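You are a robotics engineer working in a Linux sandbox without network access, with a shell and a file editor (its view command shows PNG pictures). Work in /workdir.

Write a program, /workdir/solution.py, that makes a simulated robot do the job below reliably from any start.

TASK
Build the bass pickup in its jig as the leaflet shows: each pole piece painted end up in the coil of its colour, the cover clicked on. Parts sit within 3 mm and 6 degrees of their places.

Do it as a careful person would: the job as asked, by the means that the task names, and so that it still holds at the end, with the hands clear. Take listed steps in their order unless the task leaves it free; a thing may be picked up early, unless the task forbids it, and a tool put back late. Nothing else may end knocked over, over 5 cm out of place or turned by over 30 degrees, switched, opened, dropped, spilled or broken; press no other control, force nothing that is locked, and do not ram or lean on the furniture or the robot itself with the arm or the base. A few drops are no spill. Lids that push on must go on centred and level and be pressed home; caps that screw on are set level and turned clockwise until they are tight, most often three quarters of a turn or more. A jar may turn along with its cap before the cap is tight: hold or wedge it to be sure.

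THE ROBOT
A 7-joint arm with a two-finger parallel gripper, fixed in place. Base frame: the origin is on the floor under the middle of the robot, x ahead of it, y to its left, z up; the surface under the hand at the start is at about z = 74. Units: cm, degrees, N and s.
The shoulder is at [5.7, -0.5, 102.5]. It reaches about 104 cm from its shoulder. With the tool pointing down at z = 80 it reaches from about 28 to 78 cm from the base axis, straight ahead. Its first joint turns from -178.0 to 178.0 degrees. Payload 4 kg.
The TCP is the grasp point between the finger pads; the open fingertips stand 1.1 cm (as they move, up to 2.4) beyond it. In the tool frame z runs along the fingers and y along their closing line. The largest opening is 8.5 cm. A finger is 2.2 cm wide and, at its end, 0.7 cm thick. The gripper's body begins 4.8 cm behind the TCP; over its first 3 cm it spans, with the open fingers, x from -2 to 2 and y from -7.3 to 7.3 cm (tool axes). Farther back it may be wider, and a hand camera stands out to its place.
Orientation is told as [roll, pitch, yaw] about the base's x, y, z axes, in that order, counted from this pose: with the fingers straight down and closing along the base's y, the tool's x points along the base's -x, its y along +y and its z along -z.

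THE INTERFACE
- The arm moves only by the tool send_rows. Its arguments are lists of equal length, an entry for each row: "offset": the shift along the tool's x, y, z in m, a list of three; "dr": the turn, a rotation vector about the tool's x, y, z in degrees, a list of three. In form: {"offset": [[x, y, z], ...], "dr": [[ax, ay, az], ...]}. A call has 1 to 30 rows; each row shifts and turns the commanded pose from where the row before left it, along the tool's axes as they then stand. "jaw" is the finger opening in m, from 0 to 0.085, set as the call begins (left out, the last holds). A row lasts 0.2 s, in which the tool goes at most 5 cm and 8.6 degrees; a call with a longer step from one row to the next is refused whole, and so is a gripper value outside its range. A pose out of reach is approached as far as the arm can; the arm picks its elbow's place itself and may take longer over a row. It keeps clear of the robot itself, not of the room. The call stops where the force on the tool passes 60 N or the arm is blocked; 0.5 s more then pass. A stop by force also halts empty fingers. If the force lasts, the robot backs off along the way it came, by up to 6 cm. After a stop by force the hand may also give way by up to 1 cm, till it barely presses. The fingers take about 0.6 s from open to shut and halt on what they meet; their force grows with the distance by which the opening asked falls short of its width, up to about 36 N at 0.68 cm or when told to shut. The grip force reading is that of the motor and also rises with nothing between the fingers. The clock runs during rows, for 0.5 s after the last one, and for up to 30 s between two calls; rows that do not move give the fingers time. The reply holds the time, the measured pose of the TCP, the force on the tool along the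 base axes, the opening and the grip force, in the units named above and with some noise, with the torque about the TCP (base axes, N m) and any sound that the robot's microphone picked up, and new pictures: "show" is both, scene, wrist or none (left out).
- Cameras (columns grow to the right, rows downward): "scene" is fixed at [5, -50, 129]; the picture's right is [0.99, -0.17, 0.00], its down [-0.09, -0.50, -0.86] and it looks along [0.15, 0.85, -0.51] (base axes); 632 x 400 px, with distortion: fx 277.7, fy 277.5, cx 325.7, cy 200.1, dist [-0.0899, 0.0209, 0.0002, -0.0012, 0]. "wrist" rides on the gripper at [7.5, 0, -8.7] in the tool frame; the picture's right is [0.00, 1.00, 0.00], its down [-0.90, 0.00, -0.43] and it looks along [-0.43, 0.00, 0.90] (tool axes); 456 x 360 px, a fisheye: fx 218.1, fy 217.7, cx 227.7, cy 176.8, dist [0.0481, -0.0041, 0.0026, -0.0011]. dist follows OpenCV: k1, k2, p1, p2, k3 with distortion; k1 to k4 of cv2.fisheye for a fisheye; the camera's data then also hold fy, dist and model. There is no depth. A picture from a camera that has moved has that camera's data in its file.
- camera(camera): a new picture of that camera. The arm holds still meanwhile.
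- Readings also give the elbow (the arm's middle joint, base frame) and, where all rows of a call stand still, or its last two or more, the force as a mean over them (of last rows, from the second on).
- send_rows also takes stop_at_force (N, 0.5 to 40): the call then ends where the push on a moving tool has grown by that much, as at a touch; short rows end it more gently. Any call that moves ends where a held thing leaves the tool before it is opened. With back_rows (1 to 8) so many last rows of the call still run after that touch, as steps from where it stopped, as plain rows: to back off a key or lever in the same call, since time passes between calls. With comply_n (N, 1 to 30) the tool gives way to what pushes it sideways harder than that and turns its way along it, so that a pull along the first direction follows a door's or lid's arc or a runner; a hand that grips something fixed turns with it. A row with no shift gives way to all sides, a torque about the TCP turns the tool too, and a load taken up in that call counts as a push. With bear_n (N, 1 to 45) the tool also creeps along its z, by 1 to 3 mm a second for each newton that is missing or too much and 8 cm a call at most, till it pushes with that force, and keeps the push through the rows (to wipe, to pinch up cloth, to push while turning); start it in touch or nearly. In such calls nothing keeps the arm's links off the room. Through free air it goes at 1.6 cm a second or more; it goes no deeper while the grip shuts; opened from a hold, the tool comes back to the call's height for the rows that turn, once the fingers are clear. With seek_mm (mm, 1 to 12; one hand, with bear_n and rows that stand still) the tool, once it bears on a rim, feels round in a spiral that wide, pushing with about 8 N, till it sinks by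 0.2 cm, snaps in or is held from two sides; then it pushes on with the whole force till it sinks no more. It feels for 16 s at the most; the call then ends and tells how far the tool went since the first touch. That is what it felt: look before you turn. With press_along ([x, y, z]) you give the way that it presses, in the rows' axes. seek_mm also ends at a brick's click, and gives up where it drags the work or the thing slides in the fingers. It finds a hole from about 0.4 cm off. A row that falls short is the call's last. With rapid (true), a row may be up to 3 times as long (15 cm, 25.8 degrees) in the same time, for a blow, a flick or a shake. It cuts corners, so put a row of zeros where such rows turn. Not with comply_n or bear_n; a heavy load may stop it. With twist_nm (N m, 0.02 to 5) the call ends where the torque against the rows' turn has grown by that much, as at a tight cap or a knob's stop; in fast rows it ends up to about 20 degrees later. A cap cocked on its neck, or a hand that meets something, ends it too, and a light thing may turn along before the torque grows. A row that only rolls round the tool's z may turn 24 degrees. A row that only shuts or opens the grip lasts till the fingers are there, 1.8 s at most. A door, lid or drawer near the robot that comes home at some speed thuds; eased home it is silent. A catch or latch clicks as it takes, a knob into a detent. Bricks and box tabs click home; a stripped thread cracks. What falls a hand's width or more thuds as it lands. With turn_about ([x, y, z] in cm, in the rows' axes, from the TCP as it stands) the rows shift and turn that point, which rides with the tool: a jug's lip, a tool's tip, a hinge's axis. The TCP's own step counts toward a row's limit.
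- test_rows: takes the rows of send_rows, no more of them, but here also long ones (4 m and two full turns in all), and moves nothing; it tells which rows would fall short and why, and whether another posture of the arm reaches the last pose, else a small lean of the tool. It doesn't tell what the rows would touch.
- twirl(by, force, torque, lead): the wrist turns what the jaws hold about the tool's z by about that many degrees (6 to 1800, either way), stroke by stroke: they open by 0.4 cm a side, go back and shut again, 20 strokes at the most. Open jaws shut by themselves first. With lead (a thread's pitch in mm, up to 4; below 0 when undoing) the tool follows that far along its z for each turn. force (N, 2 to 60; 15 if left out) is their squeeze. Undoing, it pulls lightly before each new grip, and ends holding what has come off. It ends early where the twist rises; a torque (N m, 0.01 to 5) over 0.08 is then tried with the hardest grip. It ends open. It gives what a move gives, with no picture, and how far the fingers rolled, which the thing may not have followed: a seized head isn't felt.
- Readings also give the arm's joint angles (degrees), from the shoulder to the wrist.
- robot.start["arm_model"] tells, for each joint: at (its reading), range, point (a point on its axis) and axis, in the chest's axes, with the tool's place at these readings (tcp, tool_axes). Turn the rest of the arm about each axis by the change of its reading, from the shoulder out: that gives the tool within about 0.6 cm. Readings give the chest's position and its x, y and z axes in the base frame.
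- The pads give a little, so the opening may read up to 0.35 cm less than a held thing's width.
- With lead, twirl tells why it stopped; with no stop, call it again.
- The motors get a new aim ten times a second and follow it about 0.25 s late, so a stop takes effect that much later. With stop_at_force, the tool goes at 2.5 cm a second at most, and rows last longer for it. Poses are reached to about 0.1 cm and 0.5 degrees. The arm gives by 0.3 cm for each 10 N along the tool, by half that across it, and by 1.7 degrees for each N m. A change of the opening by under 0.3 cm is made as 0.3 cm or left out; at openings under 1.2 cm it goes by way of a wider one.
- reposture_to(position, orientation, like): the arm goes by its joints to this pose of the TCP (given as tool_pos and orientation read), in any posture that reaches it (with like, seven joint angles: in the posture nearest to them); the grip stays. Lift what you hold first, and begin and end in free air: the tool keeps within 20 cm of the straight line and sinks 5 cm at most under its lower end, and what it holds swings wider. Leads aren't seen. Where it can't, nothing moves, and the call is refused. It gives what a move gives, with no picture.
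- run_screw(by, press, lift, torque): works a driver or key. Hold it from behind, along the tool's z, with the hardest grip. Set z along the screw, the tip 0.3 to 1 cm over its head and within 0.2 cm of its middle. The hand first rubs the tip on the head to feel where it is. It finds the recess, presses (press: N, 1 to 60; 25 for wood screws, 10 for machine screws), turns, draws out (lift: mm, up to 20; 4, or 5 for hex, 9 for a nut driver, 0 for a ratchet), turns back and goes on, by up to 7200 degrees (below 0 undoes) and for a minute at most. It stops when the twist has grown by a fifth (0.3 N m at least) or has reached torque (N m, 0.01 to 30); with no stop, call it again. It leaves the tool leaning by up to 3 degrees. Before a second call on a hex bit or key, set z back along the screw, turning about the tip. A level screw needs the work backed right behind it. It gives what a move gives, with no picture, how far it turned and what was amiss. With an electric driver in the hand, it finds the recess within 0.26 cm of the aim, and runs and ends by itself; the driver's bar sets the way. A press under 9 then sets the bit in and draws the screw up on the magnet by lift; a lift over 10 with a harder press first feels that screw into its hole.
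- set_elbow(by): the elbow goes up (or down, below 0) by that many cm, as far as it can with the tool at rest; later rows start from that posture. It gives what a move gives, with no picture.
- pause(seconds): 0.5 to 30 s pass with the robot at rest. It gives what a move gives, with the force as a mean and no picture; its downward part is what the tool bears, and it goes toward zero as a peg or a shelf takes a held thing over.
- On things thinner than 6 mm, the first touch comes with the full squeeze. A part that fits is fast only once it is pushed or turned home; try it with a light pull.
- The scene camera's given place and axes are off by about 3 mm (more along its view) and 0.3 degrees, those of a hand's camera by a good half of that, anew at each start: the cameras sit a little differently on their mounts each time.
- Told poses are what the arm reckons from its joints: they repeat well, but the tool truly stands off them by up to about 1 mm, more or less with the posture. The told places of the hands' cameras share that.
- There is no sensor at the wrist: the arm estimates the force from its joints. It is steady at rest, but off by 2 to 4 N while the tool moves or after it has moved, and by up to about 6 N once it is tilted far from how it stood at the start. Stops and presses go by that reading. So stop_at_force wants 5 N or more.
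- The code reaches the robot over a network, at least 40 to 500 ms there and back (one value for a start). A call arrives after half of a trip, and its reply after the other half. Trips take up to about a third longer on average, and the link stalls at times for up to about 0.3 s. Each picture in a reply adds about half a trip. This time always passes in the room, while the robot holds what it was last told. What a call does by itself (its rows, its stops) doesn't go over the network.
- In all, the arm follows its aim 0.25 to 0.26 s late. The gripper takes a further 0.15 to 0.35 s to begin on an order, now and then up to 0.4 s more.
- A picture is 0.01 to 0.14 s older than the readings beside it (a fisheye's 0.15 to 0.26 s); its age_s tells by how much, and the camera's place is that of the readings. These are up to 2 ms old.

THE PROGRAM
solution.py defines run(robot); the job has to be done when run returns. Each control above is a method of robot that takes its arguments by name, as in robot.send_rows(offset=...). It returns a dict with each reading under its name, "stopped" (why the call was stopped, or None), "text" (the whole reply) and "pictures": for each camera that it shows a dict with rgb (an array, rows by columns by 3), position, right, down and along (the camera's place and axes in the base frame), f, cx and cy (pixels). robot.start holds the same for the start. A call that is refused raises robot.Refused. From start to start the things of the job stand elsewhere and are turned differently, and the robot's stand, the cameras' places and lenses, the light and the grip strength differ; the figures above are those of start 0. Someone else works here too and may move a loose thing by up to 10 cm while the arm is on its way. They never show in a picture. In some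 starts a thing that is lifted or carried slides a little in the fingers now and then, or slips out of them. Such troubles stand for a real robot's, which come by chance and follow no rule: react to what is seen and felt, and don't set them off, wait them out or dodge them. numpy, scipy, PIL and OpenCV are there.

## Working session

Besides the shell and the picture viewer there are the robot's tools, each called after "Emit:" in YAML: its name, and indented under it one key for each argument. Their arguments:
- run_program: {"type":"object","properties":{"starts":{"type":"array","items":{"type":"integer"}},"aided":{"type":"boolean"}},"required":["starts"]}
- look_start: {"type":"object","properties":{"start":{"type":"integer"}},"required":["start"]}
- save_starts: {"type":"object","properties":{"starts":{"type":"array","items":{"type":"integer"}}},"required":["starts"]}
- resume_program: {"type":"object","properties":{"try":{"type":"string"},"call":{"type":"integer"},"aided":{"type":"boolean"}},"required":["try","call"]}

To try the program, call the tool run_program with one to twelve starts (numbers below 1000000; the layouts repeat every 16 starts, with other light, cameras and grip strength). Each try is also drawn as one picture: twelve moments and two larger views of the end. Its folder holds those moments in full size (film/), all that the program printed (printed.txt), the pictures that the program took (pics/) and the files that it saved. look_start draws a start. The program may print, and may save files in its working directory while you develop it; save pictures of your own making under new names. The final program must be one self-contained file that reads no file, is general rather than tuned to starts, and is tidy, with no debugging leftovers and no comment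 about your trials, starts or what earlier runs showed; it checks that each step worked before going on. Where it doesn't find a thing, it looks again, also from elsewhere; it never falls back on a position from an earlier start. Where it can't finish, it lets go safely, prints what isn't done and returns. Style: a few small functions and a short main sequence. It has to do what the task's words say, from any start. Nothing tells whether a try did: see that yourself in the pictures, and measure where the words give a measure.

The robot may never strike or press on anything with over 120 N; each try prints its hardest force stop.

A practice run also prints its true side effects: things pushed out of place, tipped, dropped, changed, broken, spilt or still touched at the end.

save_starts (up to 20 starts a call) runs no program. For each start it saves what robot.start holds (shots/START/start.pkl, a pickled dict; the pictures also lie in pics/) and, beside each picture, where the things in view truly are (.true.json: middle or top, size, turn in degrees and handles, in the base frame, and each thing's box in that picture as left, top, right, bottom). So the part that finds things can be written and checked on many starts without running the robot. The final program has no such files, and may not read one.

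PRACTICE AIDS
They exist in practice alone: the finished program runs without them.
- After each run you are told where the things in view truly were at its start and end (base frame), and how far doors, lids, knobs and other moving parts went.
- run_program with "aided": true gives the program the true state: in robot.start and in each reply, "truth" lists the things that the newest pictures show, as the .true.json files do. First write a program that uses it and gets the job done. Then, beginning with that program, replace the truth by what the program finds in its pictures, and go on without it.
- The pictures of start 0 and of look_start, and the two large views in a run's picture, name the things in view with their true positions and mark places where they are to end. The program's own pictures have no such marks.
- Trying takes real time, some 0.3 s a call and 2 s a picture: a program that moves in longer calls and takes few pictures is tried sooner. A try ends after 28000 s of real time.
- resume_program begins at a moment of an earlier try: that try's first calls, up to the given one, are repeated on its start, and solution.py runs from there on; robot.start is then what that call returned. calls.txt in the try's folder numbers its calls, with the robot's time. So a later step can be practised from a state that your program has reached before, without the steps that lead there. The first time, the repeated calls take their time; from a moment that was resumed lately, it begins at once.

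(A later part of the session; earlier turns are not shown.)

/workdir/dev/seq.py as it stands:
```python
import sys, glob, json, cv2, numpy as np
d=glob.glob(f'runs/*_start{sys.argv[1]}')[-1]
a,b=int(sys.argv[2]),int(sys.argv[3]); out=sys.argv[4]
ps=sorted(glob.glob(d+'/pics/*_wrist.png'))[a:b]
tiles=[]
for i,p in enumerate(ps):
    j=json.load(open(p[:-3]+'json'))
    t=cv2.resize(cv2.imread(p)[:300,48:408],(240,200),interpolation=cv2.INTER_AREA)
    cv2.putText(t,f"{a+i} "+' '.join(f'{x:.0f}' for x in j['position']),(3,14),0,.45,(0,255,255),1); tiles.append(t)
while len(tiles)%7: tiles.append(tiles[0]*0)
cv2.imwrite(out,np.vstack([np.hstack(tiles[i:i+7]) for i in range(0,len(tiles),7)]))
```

View /tmp/a.png

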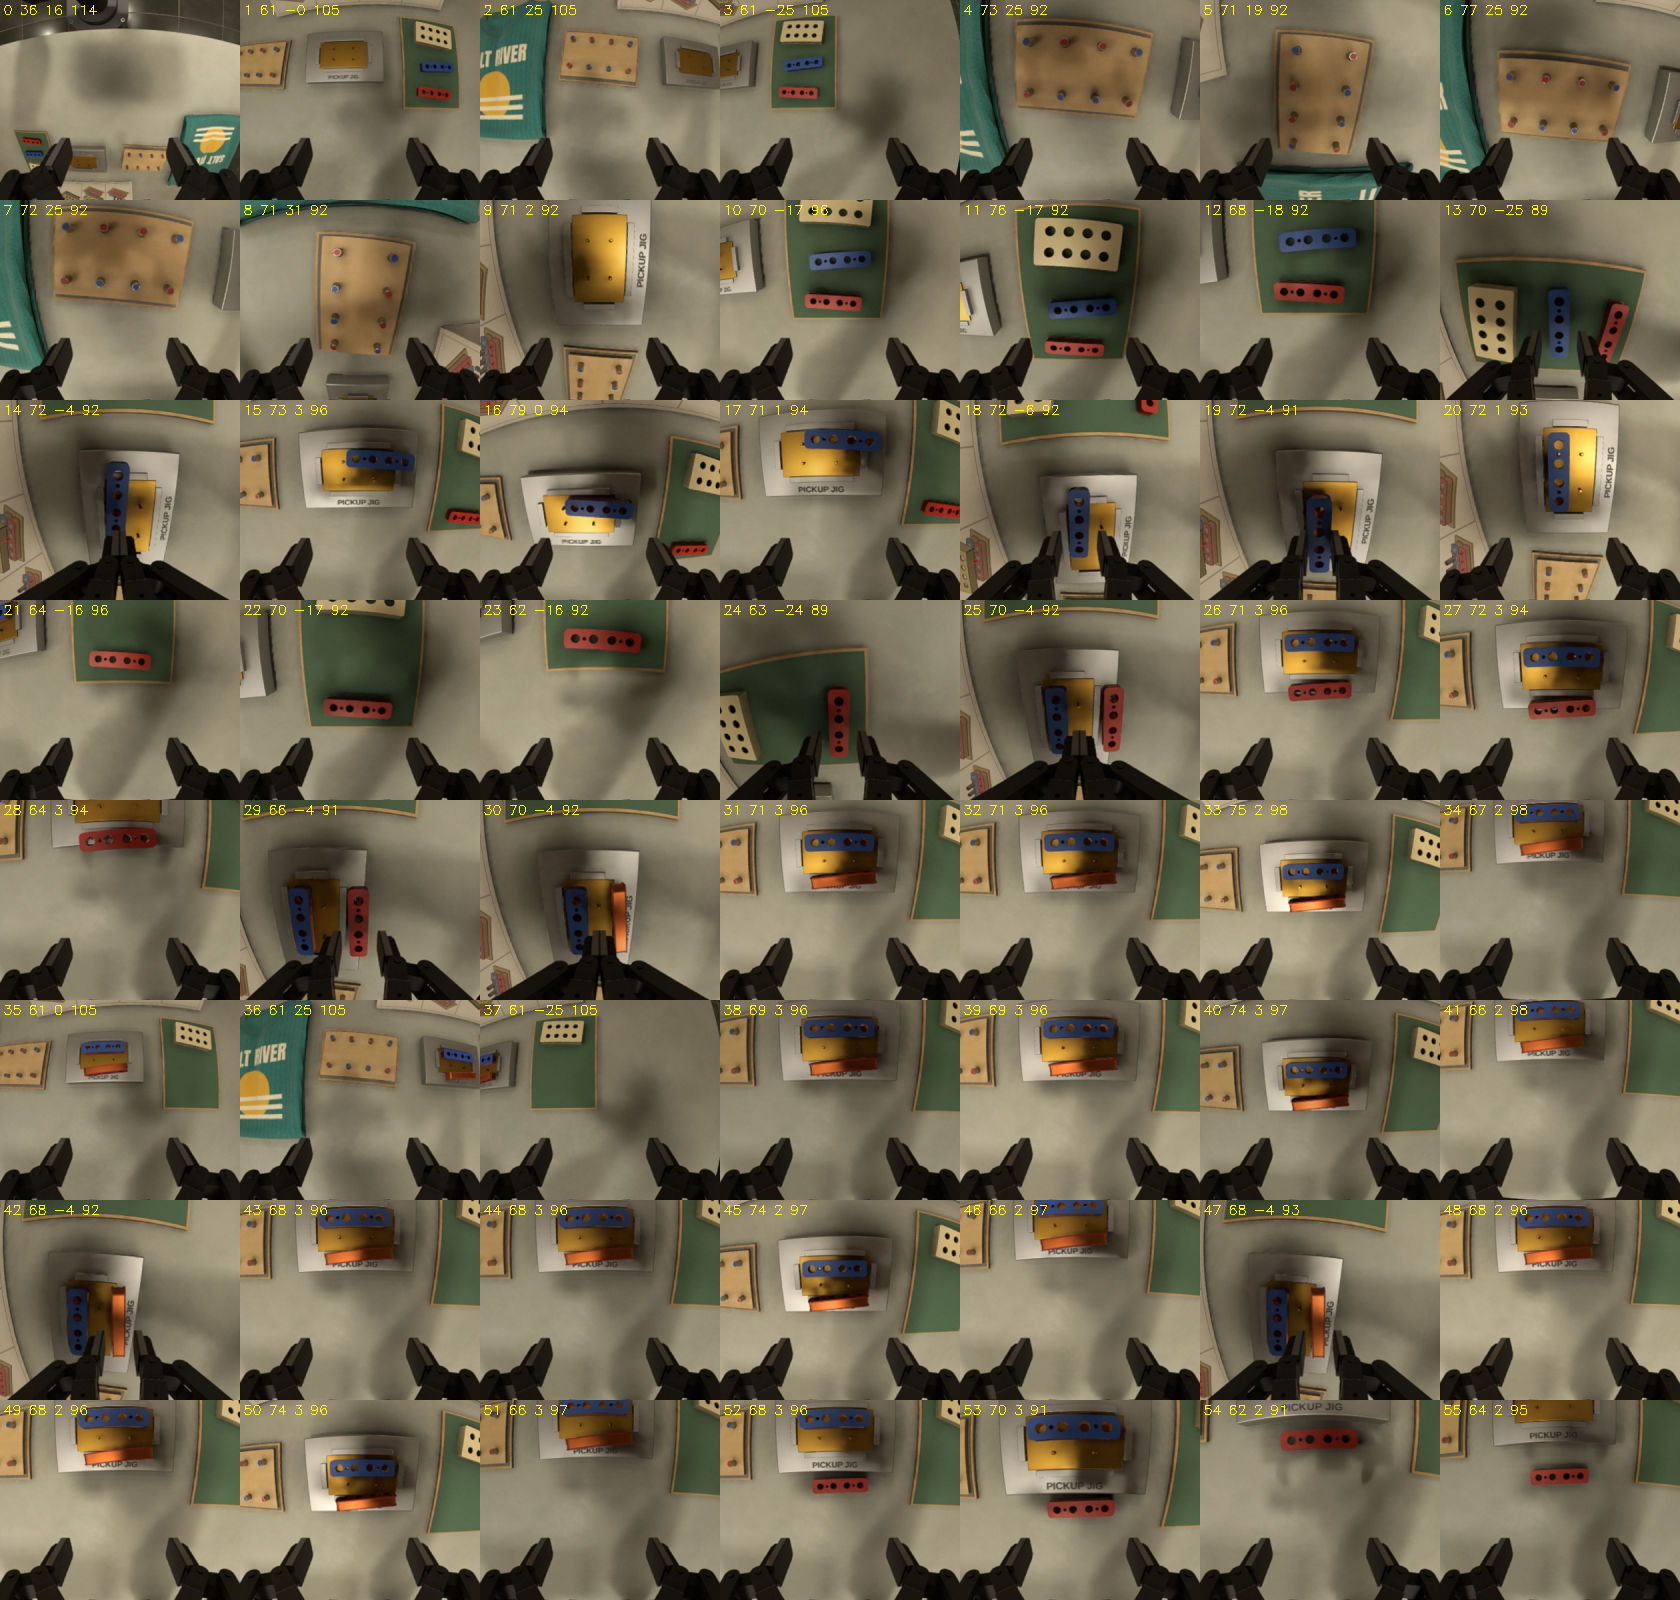

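View /tmp/b.png

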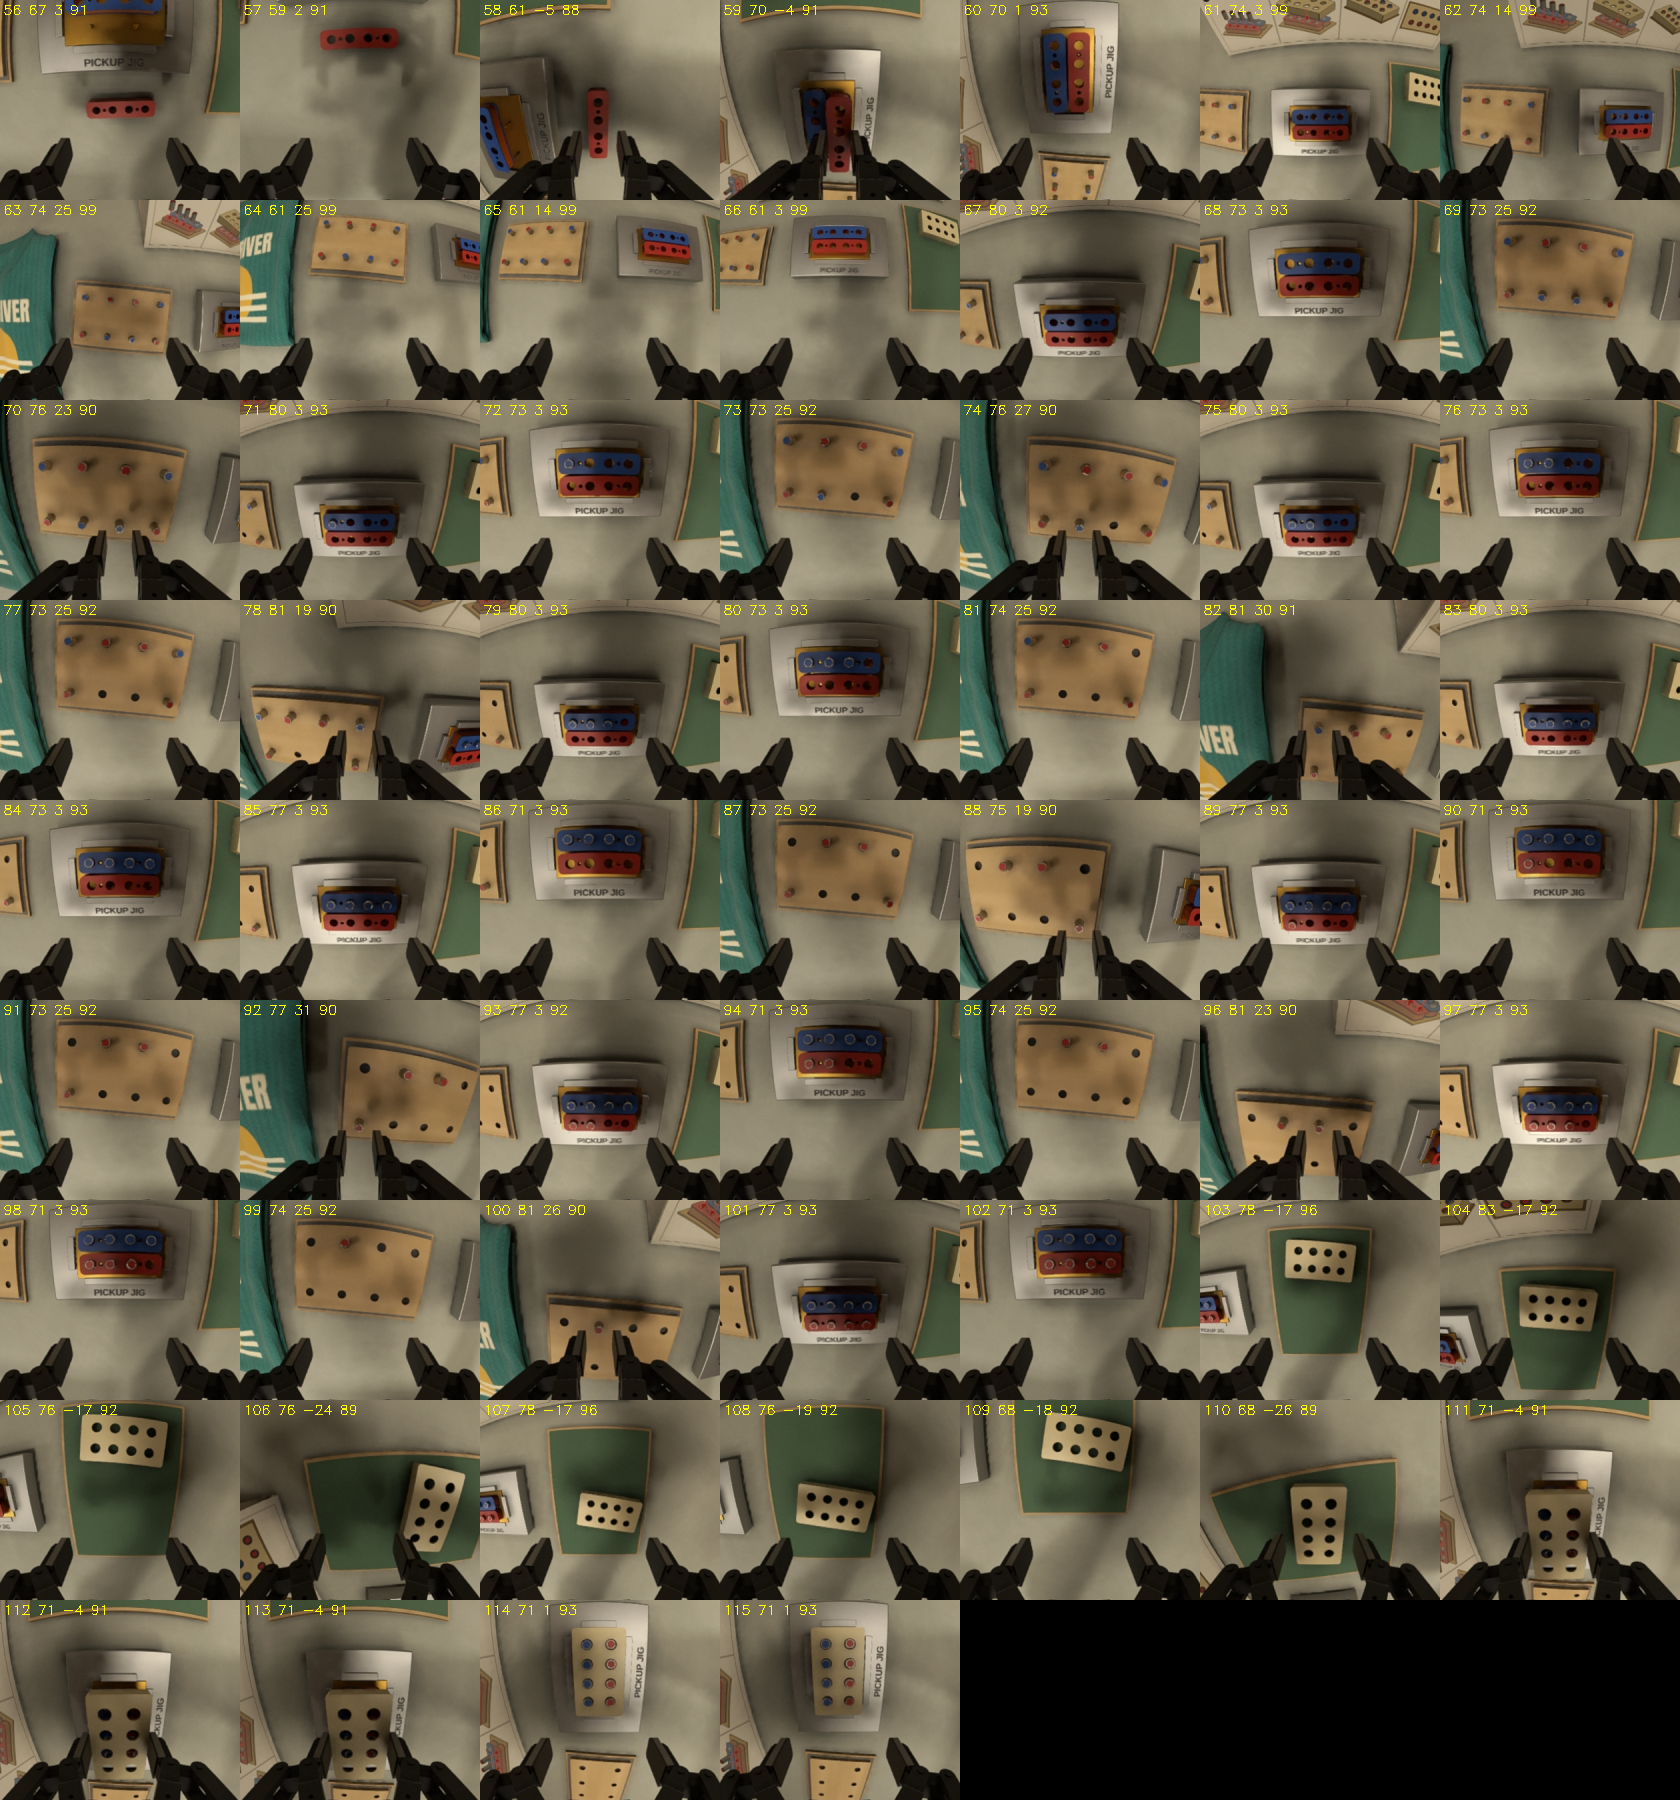

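View /tmp/c.png

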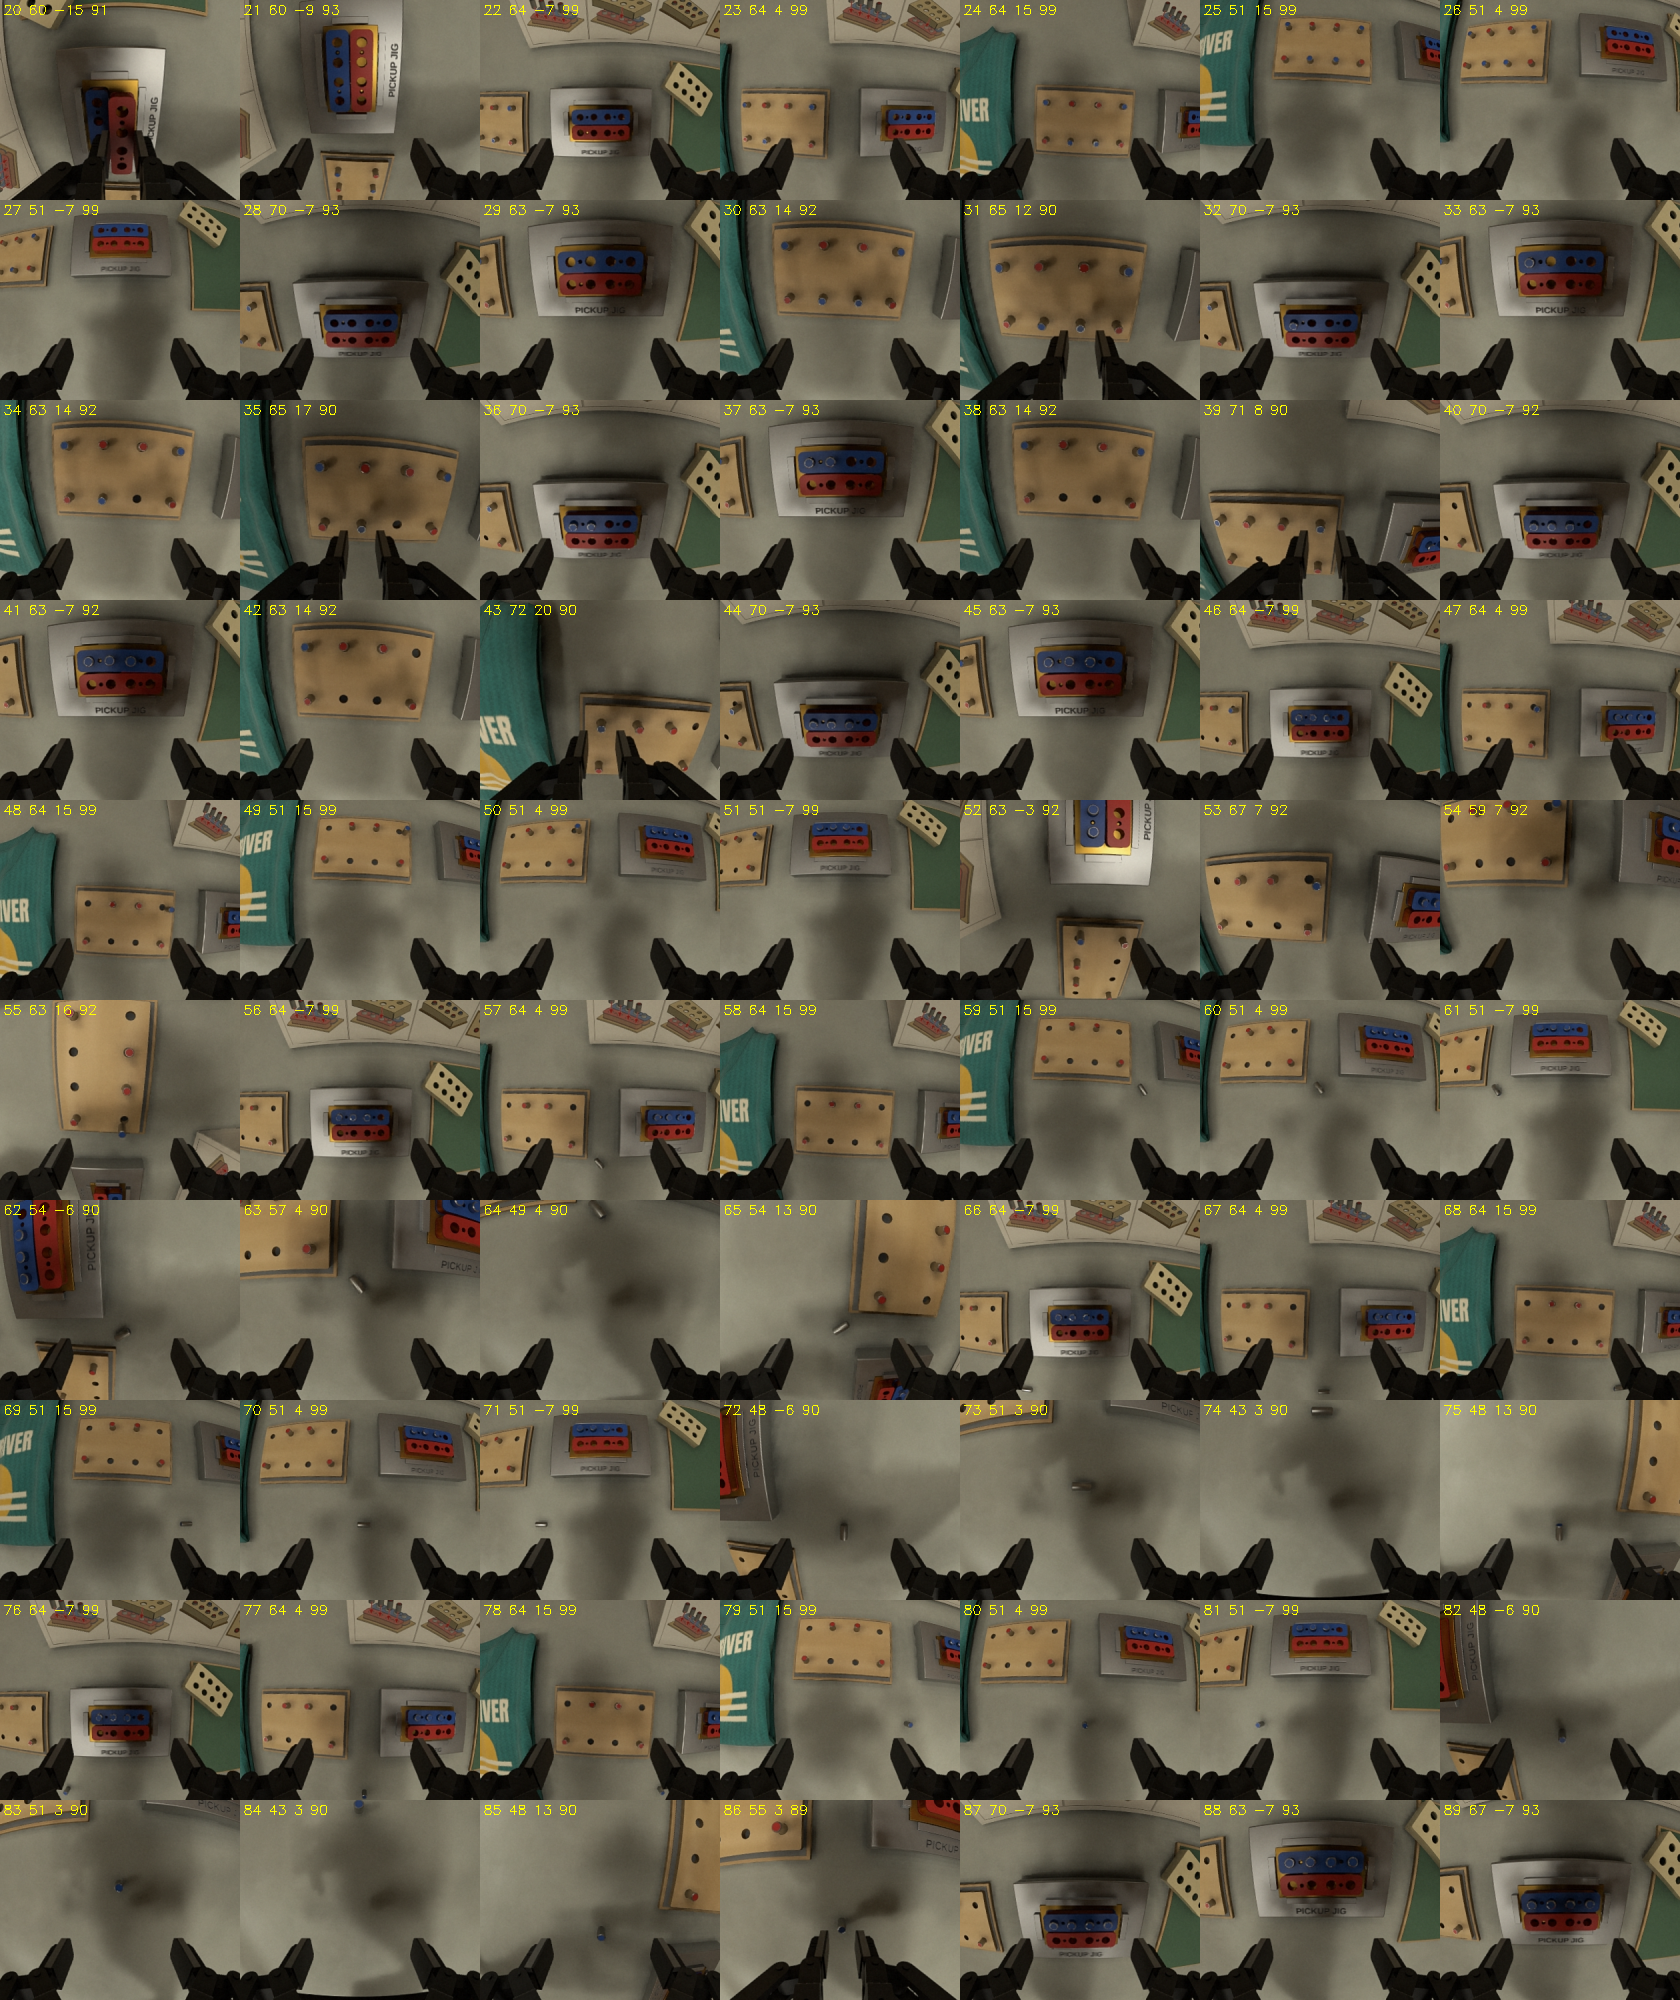

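```bash
cd /workdir; python dev/seq.py 2000 8 23 /tmp/a0.png; python dev/seq.py 2000 62 80 /tmp/a1.png; python dev/seq.py 2012 8 29 /tmp/a2.png; python dev/seq.py 2012 64 80 /tmp/a3.png; python - <<'E'
import cv2, numpy as np
cv2.imwrite('/tmp/a.png', np.vstack([cv2.imread(f'/tmp/a{i}.png') for i in (0,1)]))
cv2.imwrite('/tmp/b.png', np.vstack([cv2.imread(f'/tmp/a{i}.png') for i in (2,3)]))
E
python dev/seq.py 2002 62 76 /tmp/a0.png; python dev/seq.py 2006 62 76 /tmp/a1.png; python dev/seq.py 2011 103 117 /tmp/a2.png;  python - <<'E'
import cv2, numpy as np
cv2.imwrite('/tmp/c.png', np.vstack([cv2.imread(f'/tmp/a{i}.png') for i in (0,1,2)]))
E
sed -n 300,660p solution.py
```

```text
def difference(before, after, plane):
    """Where on a plane two pictures from one spot differ (above 0), agree (below 0) or do not show it (0)."""
    (old, seen, _), (new, also, _) = (shot.flatten(None, plane, 24, .15) for shot in (before, after))
    seen &= also
    old, new = (np.sqrt(a / np.median(a[seen]) + .02) for a in (old, new))
    new -= (cv2.medianBlur(np.uint8(np.clip(128 + 400 * (new - old), 0, 255)), 35) - np.float32(128)) / 400
    near = cv2.getStructuringElement(cv2.MORPH_CROSS, (3, 3))
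    brighter, darker = new - cv2.dilate(old, near), cv2.erode(old, near) - new
    miss = np.maximum(brighter - .05, darker).max(-1)  # where a pole was taken away, its shadow has gone
    return np.float32(np.clip((miss - .02) / .06, 0, 1) - .2) * seen


def pole_likeness(shot, middles, axes):
    """How much the picture looks like poles with these middles and axes: lengthwise stripes in an outline."""
    sight = unit(middles - shot.camera[:3, 3])
    basis = pole_axes(axes, sight)
    arc, lengths = np.array([20, 45, 75, 105, 135, 160]), np.linspace(-.85, .85, 7)
    traces = [np.r_[pole_skin([[0], [180]], lengths + k / 99), pole_skin([k - arc, k + arc], [[1], [-1]])]
              for k in (0, 1)]
    outline, ahead = (middles[:, None] + trace @ basis for trace in traces)
    normals = unit(np.cross(sight[:, None], ahead - outline))
    inner, outer = (np.sqrt(shot.colours(outline + step * normals) + .02) for step in (-.07, .07))
    front = pole_skin(np.linspace(-140, -40, 7)[:, None], lengths)
    skin = np.sqrt(shot.colours(middles[:, None] + front @ basis) + .02).reshape(-1, 7, 7, 3)
    edges, stripes, blots = (np.tanh(norm(steps, axis=-1) / .1).reshape(len(axes), -1).mean(1)
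                             for steps in (outer - inner, np.diff(skin.mean(2), axis=1), np.diff(skin, axis=2) / 2))
    return edges + stripes / 2 - blots


def fit_pole(shots, guess, solids):
    """The middle and the axis of the pole that best fits the pictures and rests on something, and its score."""
    random = np.random.default_rng(0)
    half_lying = np.tile([(1, 1, 1), (1, 1, 0)], (2000, 1))
    tries = np.c_[guess + .45 * random.normal(size=(4000, 3)), half_lying * random.normal(size=(4000, 3))]
    skin = pole_skin(np.arange(0, 360, 45)[:, None], np.linspace(-1, 1, 4))
    for spread in .25 * .75 ** np.arange(10):
        middles, axes = tries[:, :3], unit(tries[:, 3:])
        sunk = depth_in(solids, middles[:, None] + skin @ pole_axes(axes, (0, .001, 1)), bored=True).max(1)
        scores = np.mean([pole_likeness(shot, middles, axes) for shot in shots], 0)
        scores -= .3 * np.minimum(abs(sunk), 1) + .15 * norm((middles - guess)[:, :2], axis=1) ** 2
        best = np.c_[middles, axes][np.argsort(-scores)[:60]]
        tries = np.r_[best, np.repeat(best, 10, 0) + spread * random.normal(size=(600, 6))]
    return best[0, :3], best[0, 3:], scores.max()


# Moving

class Unfinished(Exception):
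    """A step of the job could not be done."""


def yaw_and_lean(tool):
    """The inverse of hand()."""
    axis = tool[:3, 2]
    sideways = max(norm(axis[:2]), 1e-9)
    lean = axis[:2] / sideways * np.degrees(np.arctan2(sideways, -axis[2]))
    return np.r_[-turn_of(inv(hand((0, 0, 0), 0, lean)) @ tool)[2] % 360, lean]


def raised(pose, by):
    return frame((0, 0, by)) @ pose


def lifted(tool):
    """The tool straight above, at the height at which it and its load clear the work."""
    return raised(tool, max(CLEAR - tool[2, 3], 0))


class Arm:
    """The robot, its camera's calibration, and what it remembers: its aim, sounds, tried grips, emptied holes."""

    def __init__(self, robot):
        self.robot, self.reply = robot, robot.start
        self.aim = self.pose
        self.shoulder = np.add(robot.start['chest position'], (6, 0, 0))
        self.white, self.mount = None, np.eye(4)
        self.heard, self.emptied, self.empty_grips = '', [], 0
        self.tried = {'grip': [], 'pick': [], 'drag': []}

    @property
    def pose(self):
        return tool_pose(self.reply)

    @property
    def opening(self):
        return self.reply['width']

    @property
    def stopped(self):
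        return bool(self.reply['stopped']) or 'out of reach' in self.reply['text']

    def holds(self, part):
        return self.opening > part.size[1] - .45

    def reaches(self, tool):
        return norm(apply(tool, (0, 0, -30.95)) - self.shoulder) < 72.3

    def doubt(self, deed, pose):
        """A cost for a deed at a place where it has been tried before."""
        return 15 * sum(norm((pose - old)[:3, 3]) < .8 for old in self.tried[deed])

    def outward(self, point):
        return unit((point - self.shoulder)[:2])

    def home(self):
        """Take up a posture with the elbow up and all joints far from their ends."""
        place = (50, 0, TABLE + 26)
        self.move(raised(self.aim, max(place[2] - self.aim[2, 3], 0)))
        try:
            self.reply = self.robot.reposture_to(position=place, orientation=[0, 0, 180], like=[0, 25, 0, 80, 0, 75, 0])
        except self.robot.Refused as reason:
            print('Going on in the present posture:', reason)
        self.aim = self.pose

    def move(self, goal, step=4., rest=0, **options):
        """Go straight to a pose, never turning through yaw 0. Tells whether the arm was stopped."""
        start, end = (np.r_[pose[:3, 3], yaw_and_lean(pose)] for pose in (self.aim, goal))
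        way = end - start
        count = int(max(norm(way[:3]) / step, norm(way[3:]) / 7)) + 1
        shares = np.minimum(np.arange(count + rest + 1) / count, 1)
        for first in range(0, count + rest, 30):
            poses = [hand(point[:3], point[3], point[4:]) for point in start + shares[first:first + 31, None] * way]
            rows = [inv(a) @ b for a, b in zip(poses, poses[1:])]
            self.reply = self.robot.send_rows(offset=[(row[:3, 3] / 100).tolist() for row in rows],
                                              dr=[turn_of(row).tolist() for row in rows], **options)
            self.aim = poses[-1]
            self.heard += str(self.reply.get('heard', ''))
            if self.stopped or 'bear_n' in options:
                self.aim = self.pose
                if "row's line" in self.reply['text'] and norm(way[3:]) < .01:
                    along = unit(way[:3])
                    self.aim = frame(start[:3] + along * (along @ (self.pose[:3, 3] - start[:3])), goal[:3, :3])
                break
        return self.stopped

    def travel(self, goal, **options):
        """Go to a pose, over the work and not through it."""
        for pose in (self.aim, goal):
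            if pose[2, 3] < CLEAR - .1 and norm((goal - self.aim)[:2, 3]) > .5 and self.move(lifted(pose)):
                return True
        return self.move(goal, **options)

    def jaws(self, opening):
        self.move(self.aim, rest=3, jaw=opening / 100)

    def look(self, goal, opening=None):
        """Go to a pose and take a picture there."""
        self.travel(goal, rest=2, show='wrist', **({'jaw': opening / 100} if opening else {}))
        if 'wrist' not in self.reply['pictures']:
            self.move(self.aim, rest=2, show='wrist')
        drift = inv(self.aim) @ self.pose
        self.aim = self.aim @ frame(.4 * drift[:3, 3], .4 * turn_of(drift))
        if self.white is None:
            self.white = np.median(self.reply['pictures']['wrist']['rgb'][40:300, 60:400], axis=(0, 1))
        return Shot(self.reply, self.white, self.mount)

    def view(self, point, yaw, ahead=5., above=7.):
        """Look at a point that lies below the fingers, toward the camera; leans out if it is far."""
        poses = [hand(point, yaw, self.outward(point) * lean) @ frame((-ahead, 0, -above)) for lean in range(0, 46, 2)]
        return self.look(next(filter(self.reaches, poses), poses[-1]), 8.5)


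# Finding things

def overview(arm, places, spots, wanted):
    """Look down on the bench from these spots, and note where the things show best."""
    shots = [arm.look(hand((*spot, TABLE + 20), 180, (20, 0)), 8.5) for spot in spots]
    for part, height in HEIGHTS.items():
        if part in places and (part is PLATE or is_seated(places, part)):
            continue
        found = [search(shot, part, frame((*shot.camera[:2, 3], TABLE + height)), 24, far_end(places))
                 for shot in shots]
        pose, score = max(found, key=itemgetter(1))
        if score > (.85 if part is PLATE else .25 if part is wanted else .5):
            places[part] = pose


def locate(arm, places, part, measure):
    """Measure a thing where it was last seen; if that fails, look over the bench for it and try again."""
    for spots in [()] + SURVEYS:
        if spots:
            overview(arm, places, spots, part)
        pose = measure(arm, places, part) if part in places else None
        if pose is not None:
            places[part] = pose
            return pose
        places.pop(part, None)
    raise Unfinished(f'the {part.name} was not found')


def measure_plate(arm, places, part):
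    shot = arm.view(places[part][:3, 3], 90, 6.5, 6.5)
    pose, share = fit([shot], part, search(shot, part, frame(places[part][:3, 3]), 3)[0], (.3, .3, .1, 0, 0, 3))
    far_side_first = pose @ frame(turn=(0, 0, 0 if pose[0, 1] > 0 else 180))
    return far_side_first if share > .7 else None


def measure_loose(arm, places, part):
    """A coil's or the cover's pose, however it leans, from above and from either side of it."""
    spot, spread = places[part][:2, 3], (.5, .5, .6, 0 if part is WINDING else 12, 6, 4)
    shot = arm.view(np.r_[spot, TABLE + 3], 180, 6.5, 10)
    planes = [frame((*spot, TABLE + height)) for height in np.arange(1.4, 6.4, .7)]
    guesses = [search(shot, part, plane, 10, far_end(places))[0] for plane in planes]
    pose, share = best_fit([shot], part, guesses, spread)
    if share > .5:
        shots = [arm.view(pose[:3, 3] + side * pose[:3, 1] * (1, 1, 0), 180) for side in (-4, 4)]
        pose, share = best_fit(shots, part, [pose, *guesses], spread)
    return pose if share > .6 else None


def side_of(coil_pose):
    """The frame of a coil's winding on its +y side."""
    return coil_pose @ frame((0, BLUE_COIL.size[1] / 2, -BLUE_COIL.size[2] / 2), (-90, 0, 0))


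def measure_coil(arm, places, coil):
    """A coil's pose by its flange or, if it has fallen on its side, by its winding; its +y side is the higher."""
    pose = measure_loose(arm, places, coil)
    if pose is not None:
        return pose @ frame(turn=(0, 0, 180 * (pose[2, 1] < 0)))
    side = measure_loose(arm, {**places, WINDING: places[coil]}, WINDING)
    if side is None:
        return None
    faces_jig = side[:2, 1] @ (side - places[PLATE])[:2, 3] > 0
    return side @ frame(turn=(0, 0, 180 * faces_jig)) @ inv(side_of(np.eye(4)))


def measure_rack(arm, places, part):
    """The rack's pose; its poles' painted ends, seen from all round, also calibrate the camera."""
    guess = search(arm.view(places[part][:3, 3], 180, 5, 8), part, frame(places[part][:3, 3]), 6)[0]
    plane = frame((*guess[:2, 3], RACK_TOP))
    shots = [arm.view(plane[:3, 3], yaw, ahead, 6.5) for yaw, ahead in ((90, 1.5), (180, 1.5), (180, 7), (270, 1.5))]
    seen = [(n, dot, k) for n, shot in enumerate(shots) for tone in (RED, BLUE) for dot in dots(shot, tone, plane, 9)
            for k, top in enumerate(rack_tops(guess)) if norm(dot - top) < 1.2]

    def poses(change):
        return frame(change[:3] * .2, change[3:6] * .2), guess @ frame((*change[6:8], 0), (0, 0, 3 * change[8]))

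    def misses(change):
        mount, rack = poses(change)
        tops, arm_errors = rack_tops(rack), .06 * change[9:].reshape(-1, 2)
        cameras = [frame((*error, 0)) @ shot.told @ mount for shot, error in zip(shots, arm_errors)]
        pixels = [shots[n].project(tops[k], cameras[n]) - shots[n].project(dot) for n, dot, k in seen]
        return np.r_[change, 4 * np.ravel(pixels)]

    best = least_squares(misses, np.zeros(9 + 2 * len(shots)), loss='soft_l1')
    if len(seen) < 16 or best.fun.std() > 4:
        return None
    arm.mount, rack = poses(best.x)
    return rack


def far_end(places):
    """The x beyond which the leaflet stands, whose drawings look like the parts."""
    return places[PLATE][0, 3] + 13 if PLATE in places else np.inf


def rack_tops(rack):
    return apply(rack, [(x, y, RACK_TOP - rack[2, 3]) for x, y, _ in RACK_HOLES])


def seat_of(places, part):
    """Where a coil or the cover is to end."""
    return places[PLATE] @ frame((0, {BLUE_COIL: ROW_Y, RED_COIL: -ROW_Y, COVER: 0}[part], part.size[2]))


def solids_in(places, but=None):
    """What stands on the bench, as (part, pose) pairs."""
    leaflet = (Part('leaflet', (60, 120), 0), frame((*places[PLATE][:2, 3] + (15, 0), TABLE), (0, -54, 0)))
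    return [leaflet] + [(block, pose @ frame(place)) for part, pose in places.items() if part is not but
                        for block, place in BLOCKS.get(part, [(part, (0, 0, 0))])]


def is_seated(places, part):
    if part not in (BLUE_COIL, RED_COIL, COVER):
        return False
    ends = [(x * part.size[0] / 2, 0, 0) for x in (-1, 1)]
    return norm(np.sort(apply(inv(seat_of(places, part)) @ places[part], ends), axis=0) - ends, axis=1).max() < .4


# Handling

def intrusion(tool, opening, solids):
    """How deep the hand would reach into the bench or into solids."""
    boxes = finger_boxes(opening) + [((-4, 4), (-7.3, 7.3), (-8, -4.8)), ((4, 9.5), (-2.5, 2.5), (-11, -6.5))]
    points = [point for box in boxes for point in product(*map(np.linspace, *zip(*box), (3, 4, 9)))]
    return depth_in(solids, apply(tool, points)).max()


def best_grip(arm, grips, solids):
    """The best of grips given as (cost, tool pose, opening); want of room and earlier tries add to their cost."""
    best = (np.inf, None, None)
    for cost, tool, opening in sorted(grips, key=itemgetter(0)):
        if cost < min(best[0], 60) and 30 < yaw_and_lean(tool)[0] < 330 and arm.reaches(lifted(tool)):
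            cost += 100 * max(intrusion(tool, opening, solids) + .2, 0) + arm.doubt('grip', tool)
            best = min(best, (cost, tool, opening), key=itemgetter(0))
    return best


def side_grips(part, pose):
    """Ways to grip a coil or the cover by its long sides; the squarer, the less they cost."""
    skews = np.r_[np.linspace(0, -np.degrees(np.arcsin(pose[2, 1])), 4), np.divide((-35, -18, 18, 35), part.size[1])]
    pitches = (0, -5, 5, -10, 10, -15, 15, -22, 22, -30, 30)
    for flip, shift, pitch, skew, play in product((0, 180), (0, -1, 1, -2, 2), pitches, skews, (1.2, .7)):
        depth = GRIP_DEPTH[part] + .006 * part.size[1] * abs(skew)
        tool = pose @ frame((shift, 0, -depth), (skew, pitch, 0)) @ hand((0, 0, tip_depth(part.size[1])), flip)
        cost = 3 * abs(shift) + abs(pitch) + 1.5 * abs(skew) - 4 * play + abs(yaw_and_lean(tool)[0] - 150) / 60
        yield cost, tool, part.size[1] + play


def pole_grips(middle, axis, others):
    """Ways to grip a stray pole, and none of the others; the squarer and the fuller, the less they cost."""
    heading = np.degrees(np.arctan2(axis[1], axis[0]))
    leans = [(0, 0), *(lean for tilt in (-20, -10, 10, 20) for lean in ((tilt, 0), (0, tilt)))]
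    line = np.linspace(-.5, .5, 21) * POLE_LENGTH
    for yaw, lean in product(np.arange(0, 360, 22.5), leans):
        over = hand(middle, heading + yaw, lean)
        x, y, z = axis @ over[:3, :3]
        for shift, depth, play in product((0, -.5, .5, -1, 1), (.6, .75, .9), (1.1, .6)):
            tip = depth - pole_span(z) / 2
            tool = over @ frame((shift, 0, tip - tip_depth(pole_span(y))))
            touch = np.count_nonzero((abs(line * x - shift) < 1.1) & (line * z < tip - .1)) / 10
            cost = 40 * abs(y) * np.sqrt(abs(1 - y * y)) + 3 * abs(y) + norm(lean) / 4 + 2 * abs(shift) - 4 * play
            if touch > .3 and not (abs(apply(inv(tool), others)) < (1.6, .8, 2.5)).all(1).any():
                yield cost - 12 * min(touch, 1.2) - 15 * depth, tool, pole_span(y) + play


def close_on(arm, tool, least, most):
    """Go down to a pose and grip; lets go again unless the width of what is held lies in this range."""
    start, opening = arm.aim, arm.opening
    arm.move(tool, step=.3, stop_at_force=8)
    if norm((arm.pose - tool)[:3, 3]) < .3:
        arm.jaws(0)
        arm.empty_grips = arm.empty_grips + 1 if arm.opening <= least else 0
        if least < arm.opening < most:
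            return True
        arm.jaws(opening)
    arm.tried['grip'].append(tool)
    arm.move(start)
    return False


def presses(arm, part, pose):
    """Ways to set the shut fingers on a part's top, given like grips."""
    heading = np.degrees(np.arctan2(pose[1, 0], pose[0, 0]))
    for yaw, x, y, lean in product(range(0, 360, 90), (0, -2, 2), (0, -.2, .2), range(0, 45, 5)):
        spot = apply(pose, (x, y * part.size[1], 0))
        tool = hand(spot, heading + yaw, arm.outward(spot) * lean) @ frame((0, 0, -tip_depth(0)))
        yield 2 * abs(x) + 10 * abs(y) + lean / 3 + abs(yaw_and_lean(tool)[0] - 180) / 60, tool, 0


def drag(arm, part, pose, solids):
    """Press on a coil or the cover and slide it a little way, to where it is best gripped."""
    def cost(way):
        path = [frame(way * share) @ pose for share in (1 / 3, 2 / 3, 1)]
        underside = grid(.5, .25) * part.size + (0, 0, .3 - part.size[2])
        blocked = np.mean([max(depth_in(solids, apply(there, underside)).max(), 0) for there in path])
        return (best_grip(arm, side_grips(part, path[-1]), solids)[0] + 100 * blocked
                + 2 * norm(way) + way[:2] @ arm.outward(pose[:3, 3]) + arm.doubt('drag', path[-1]))
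```

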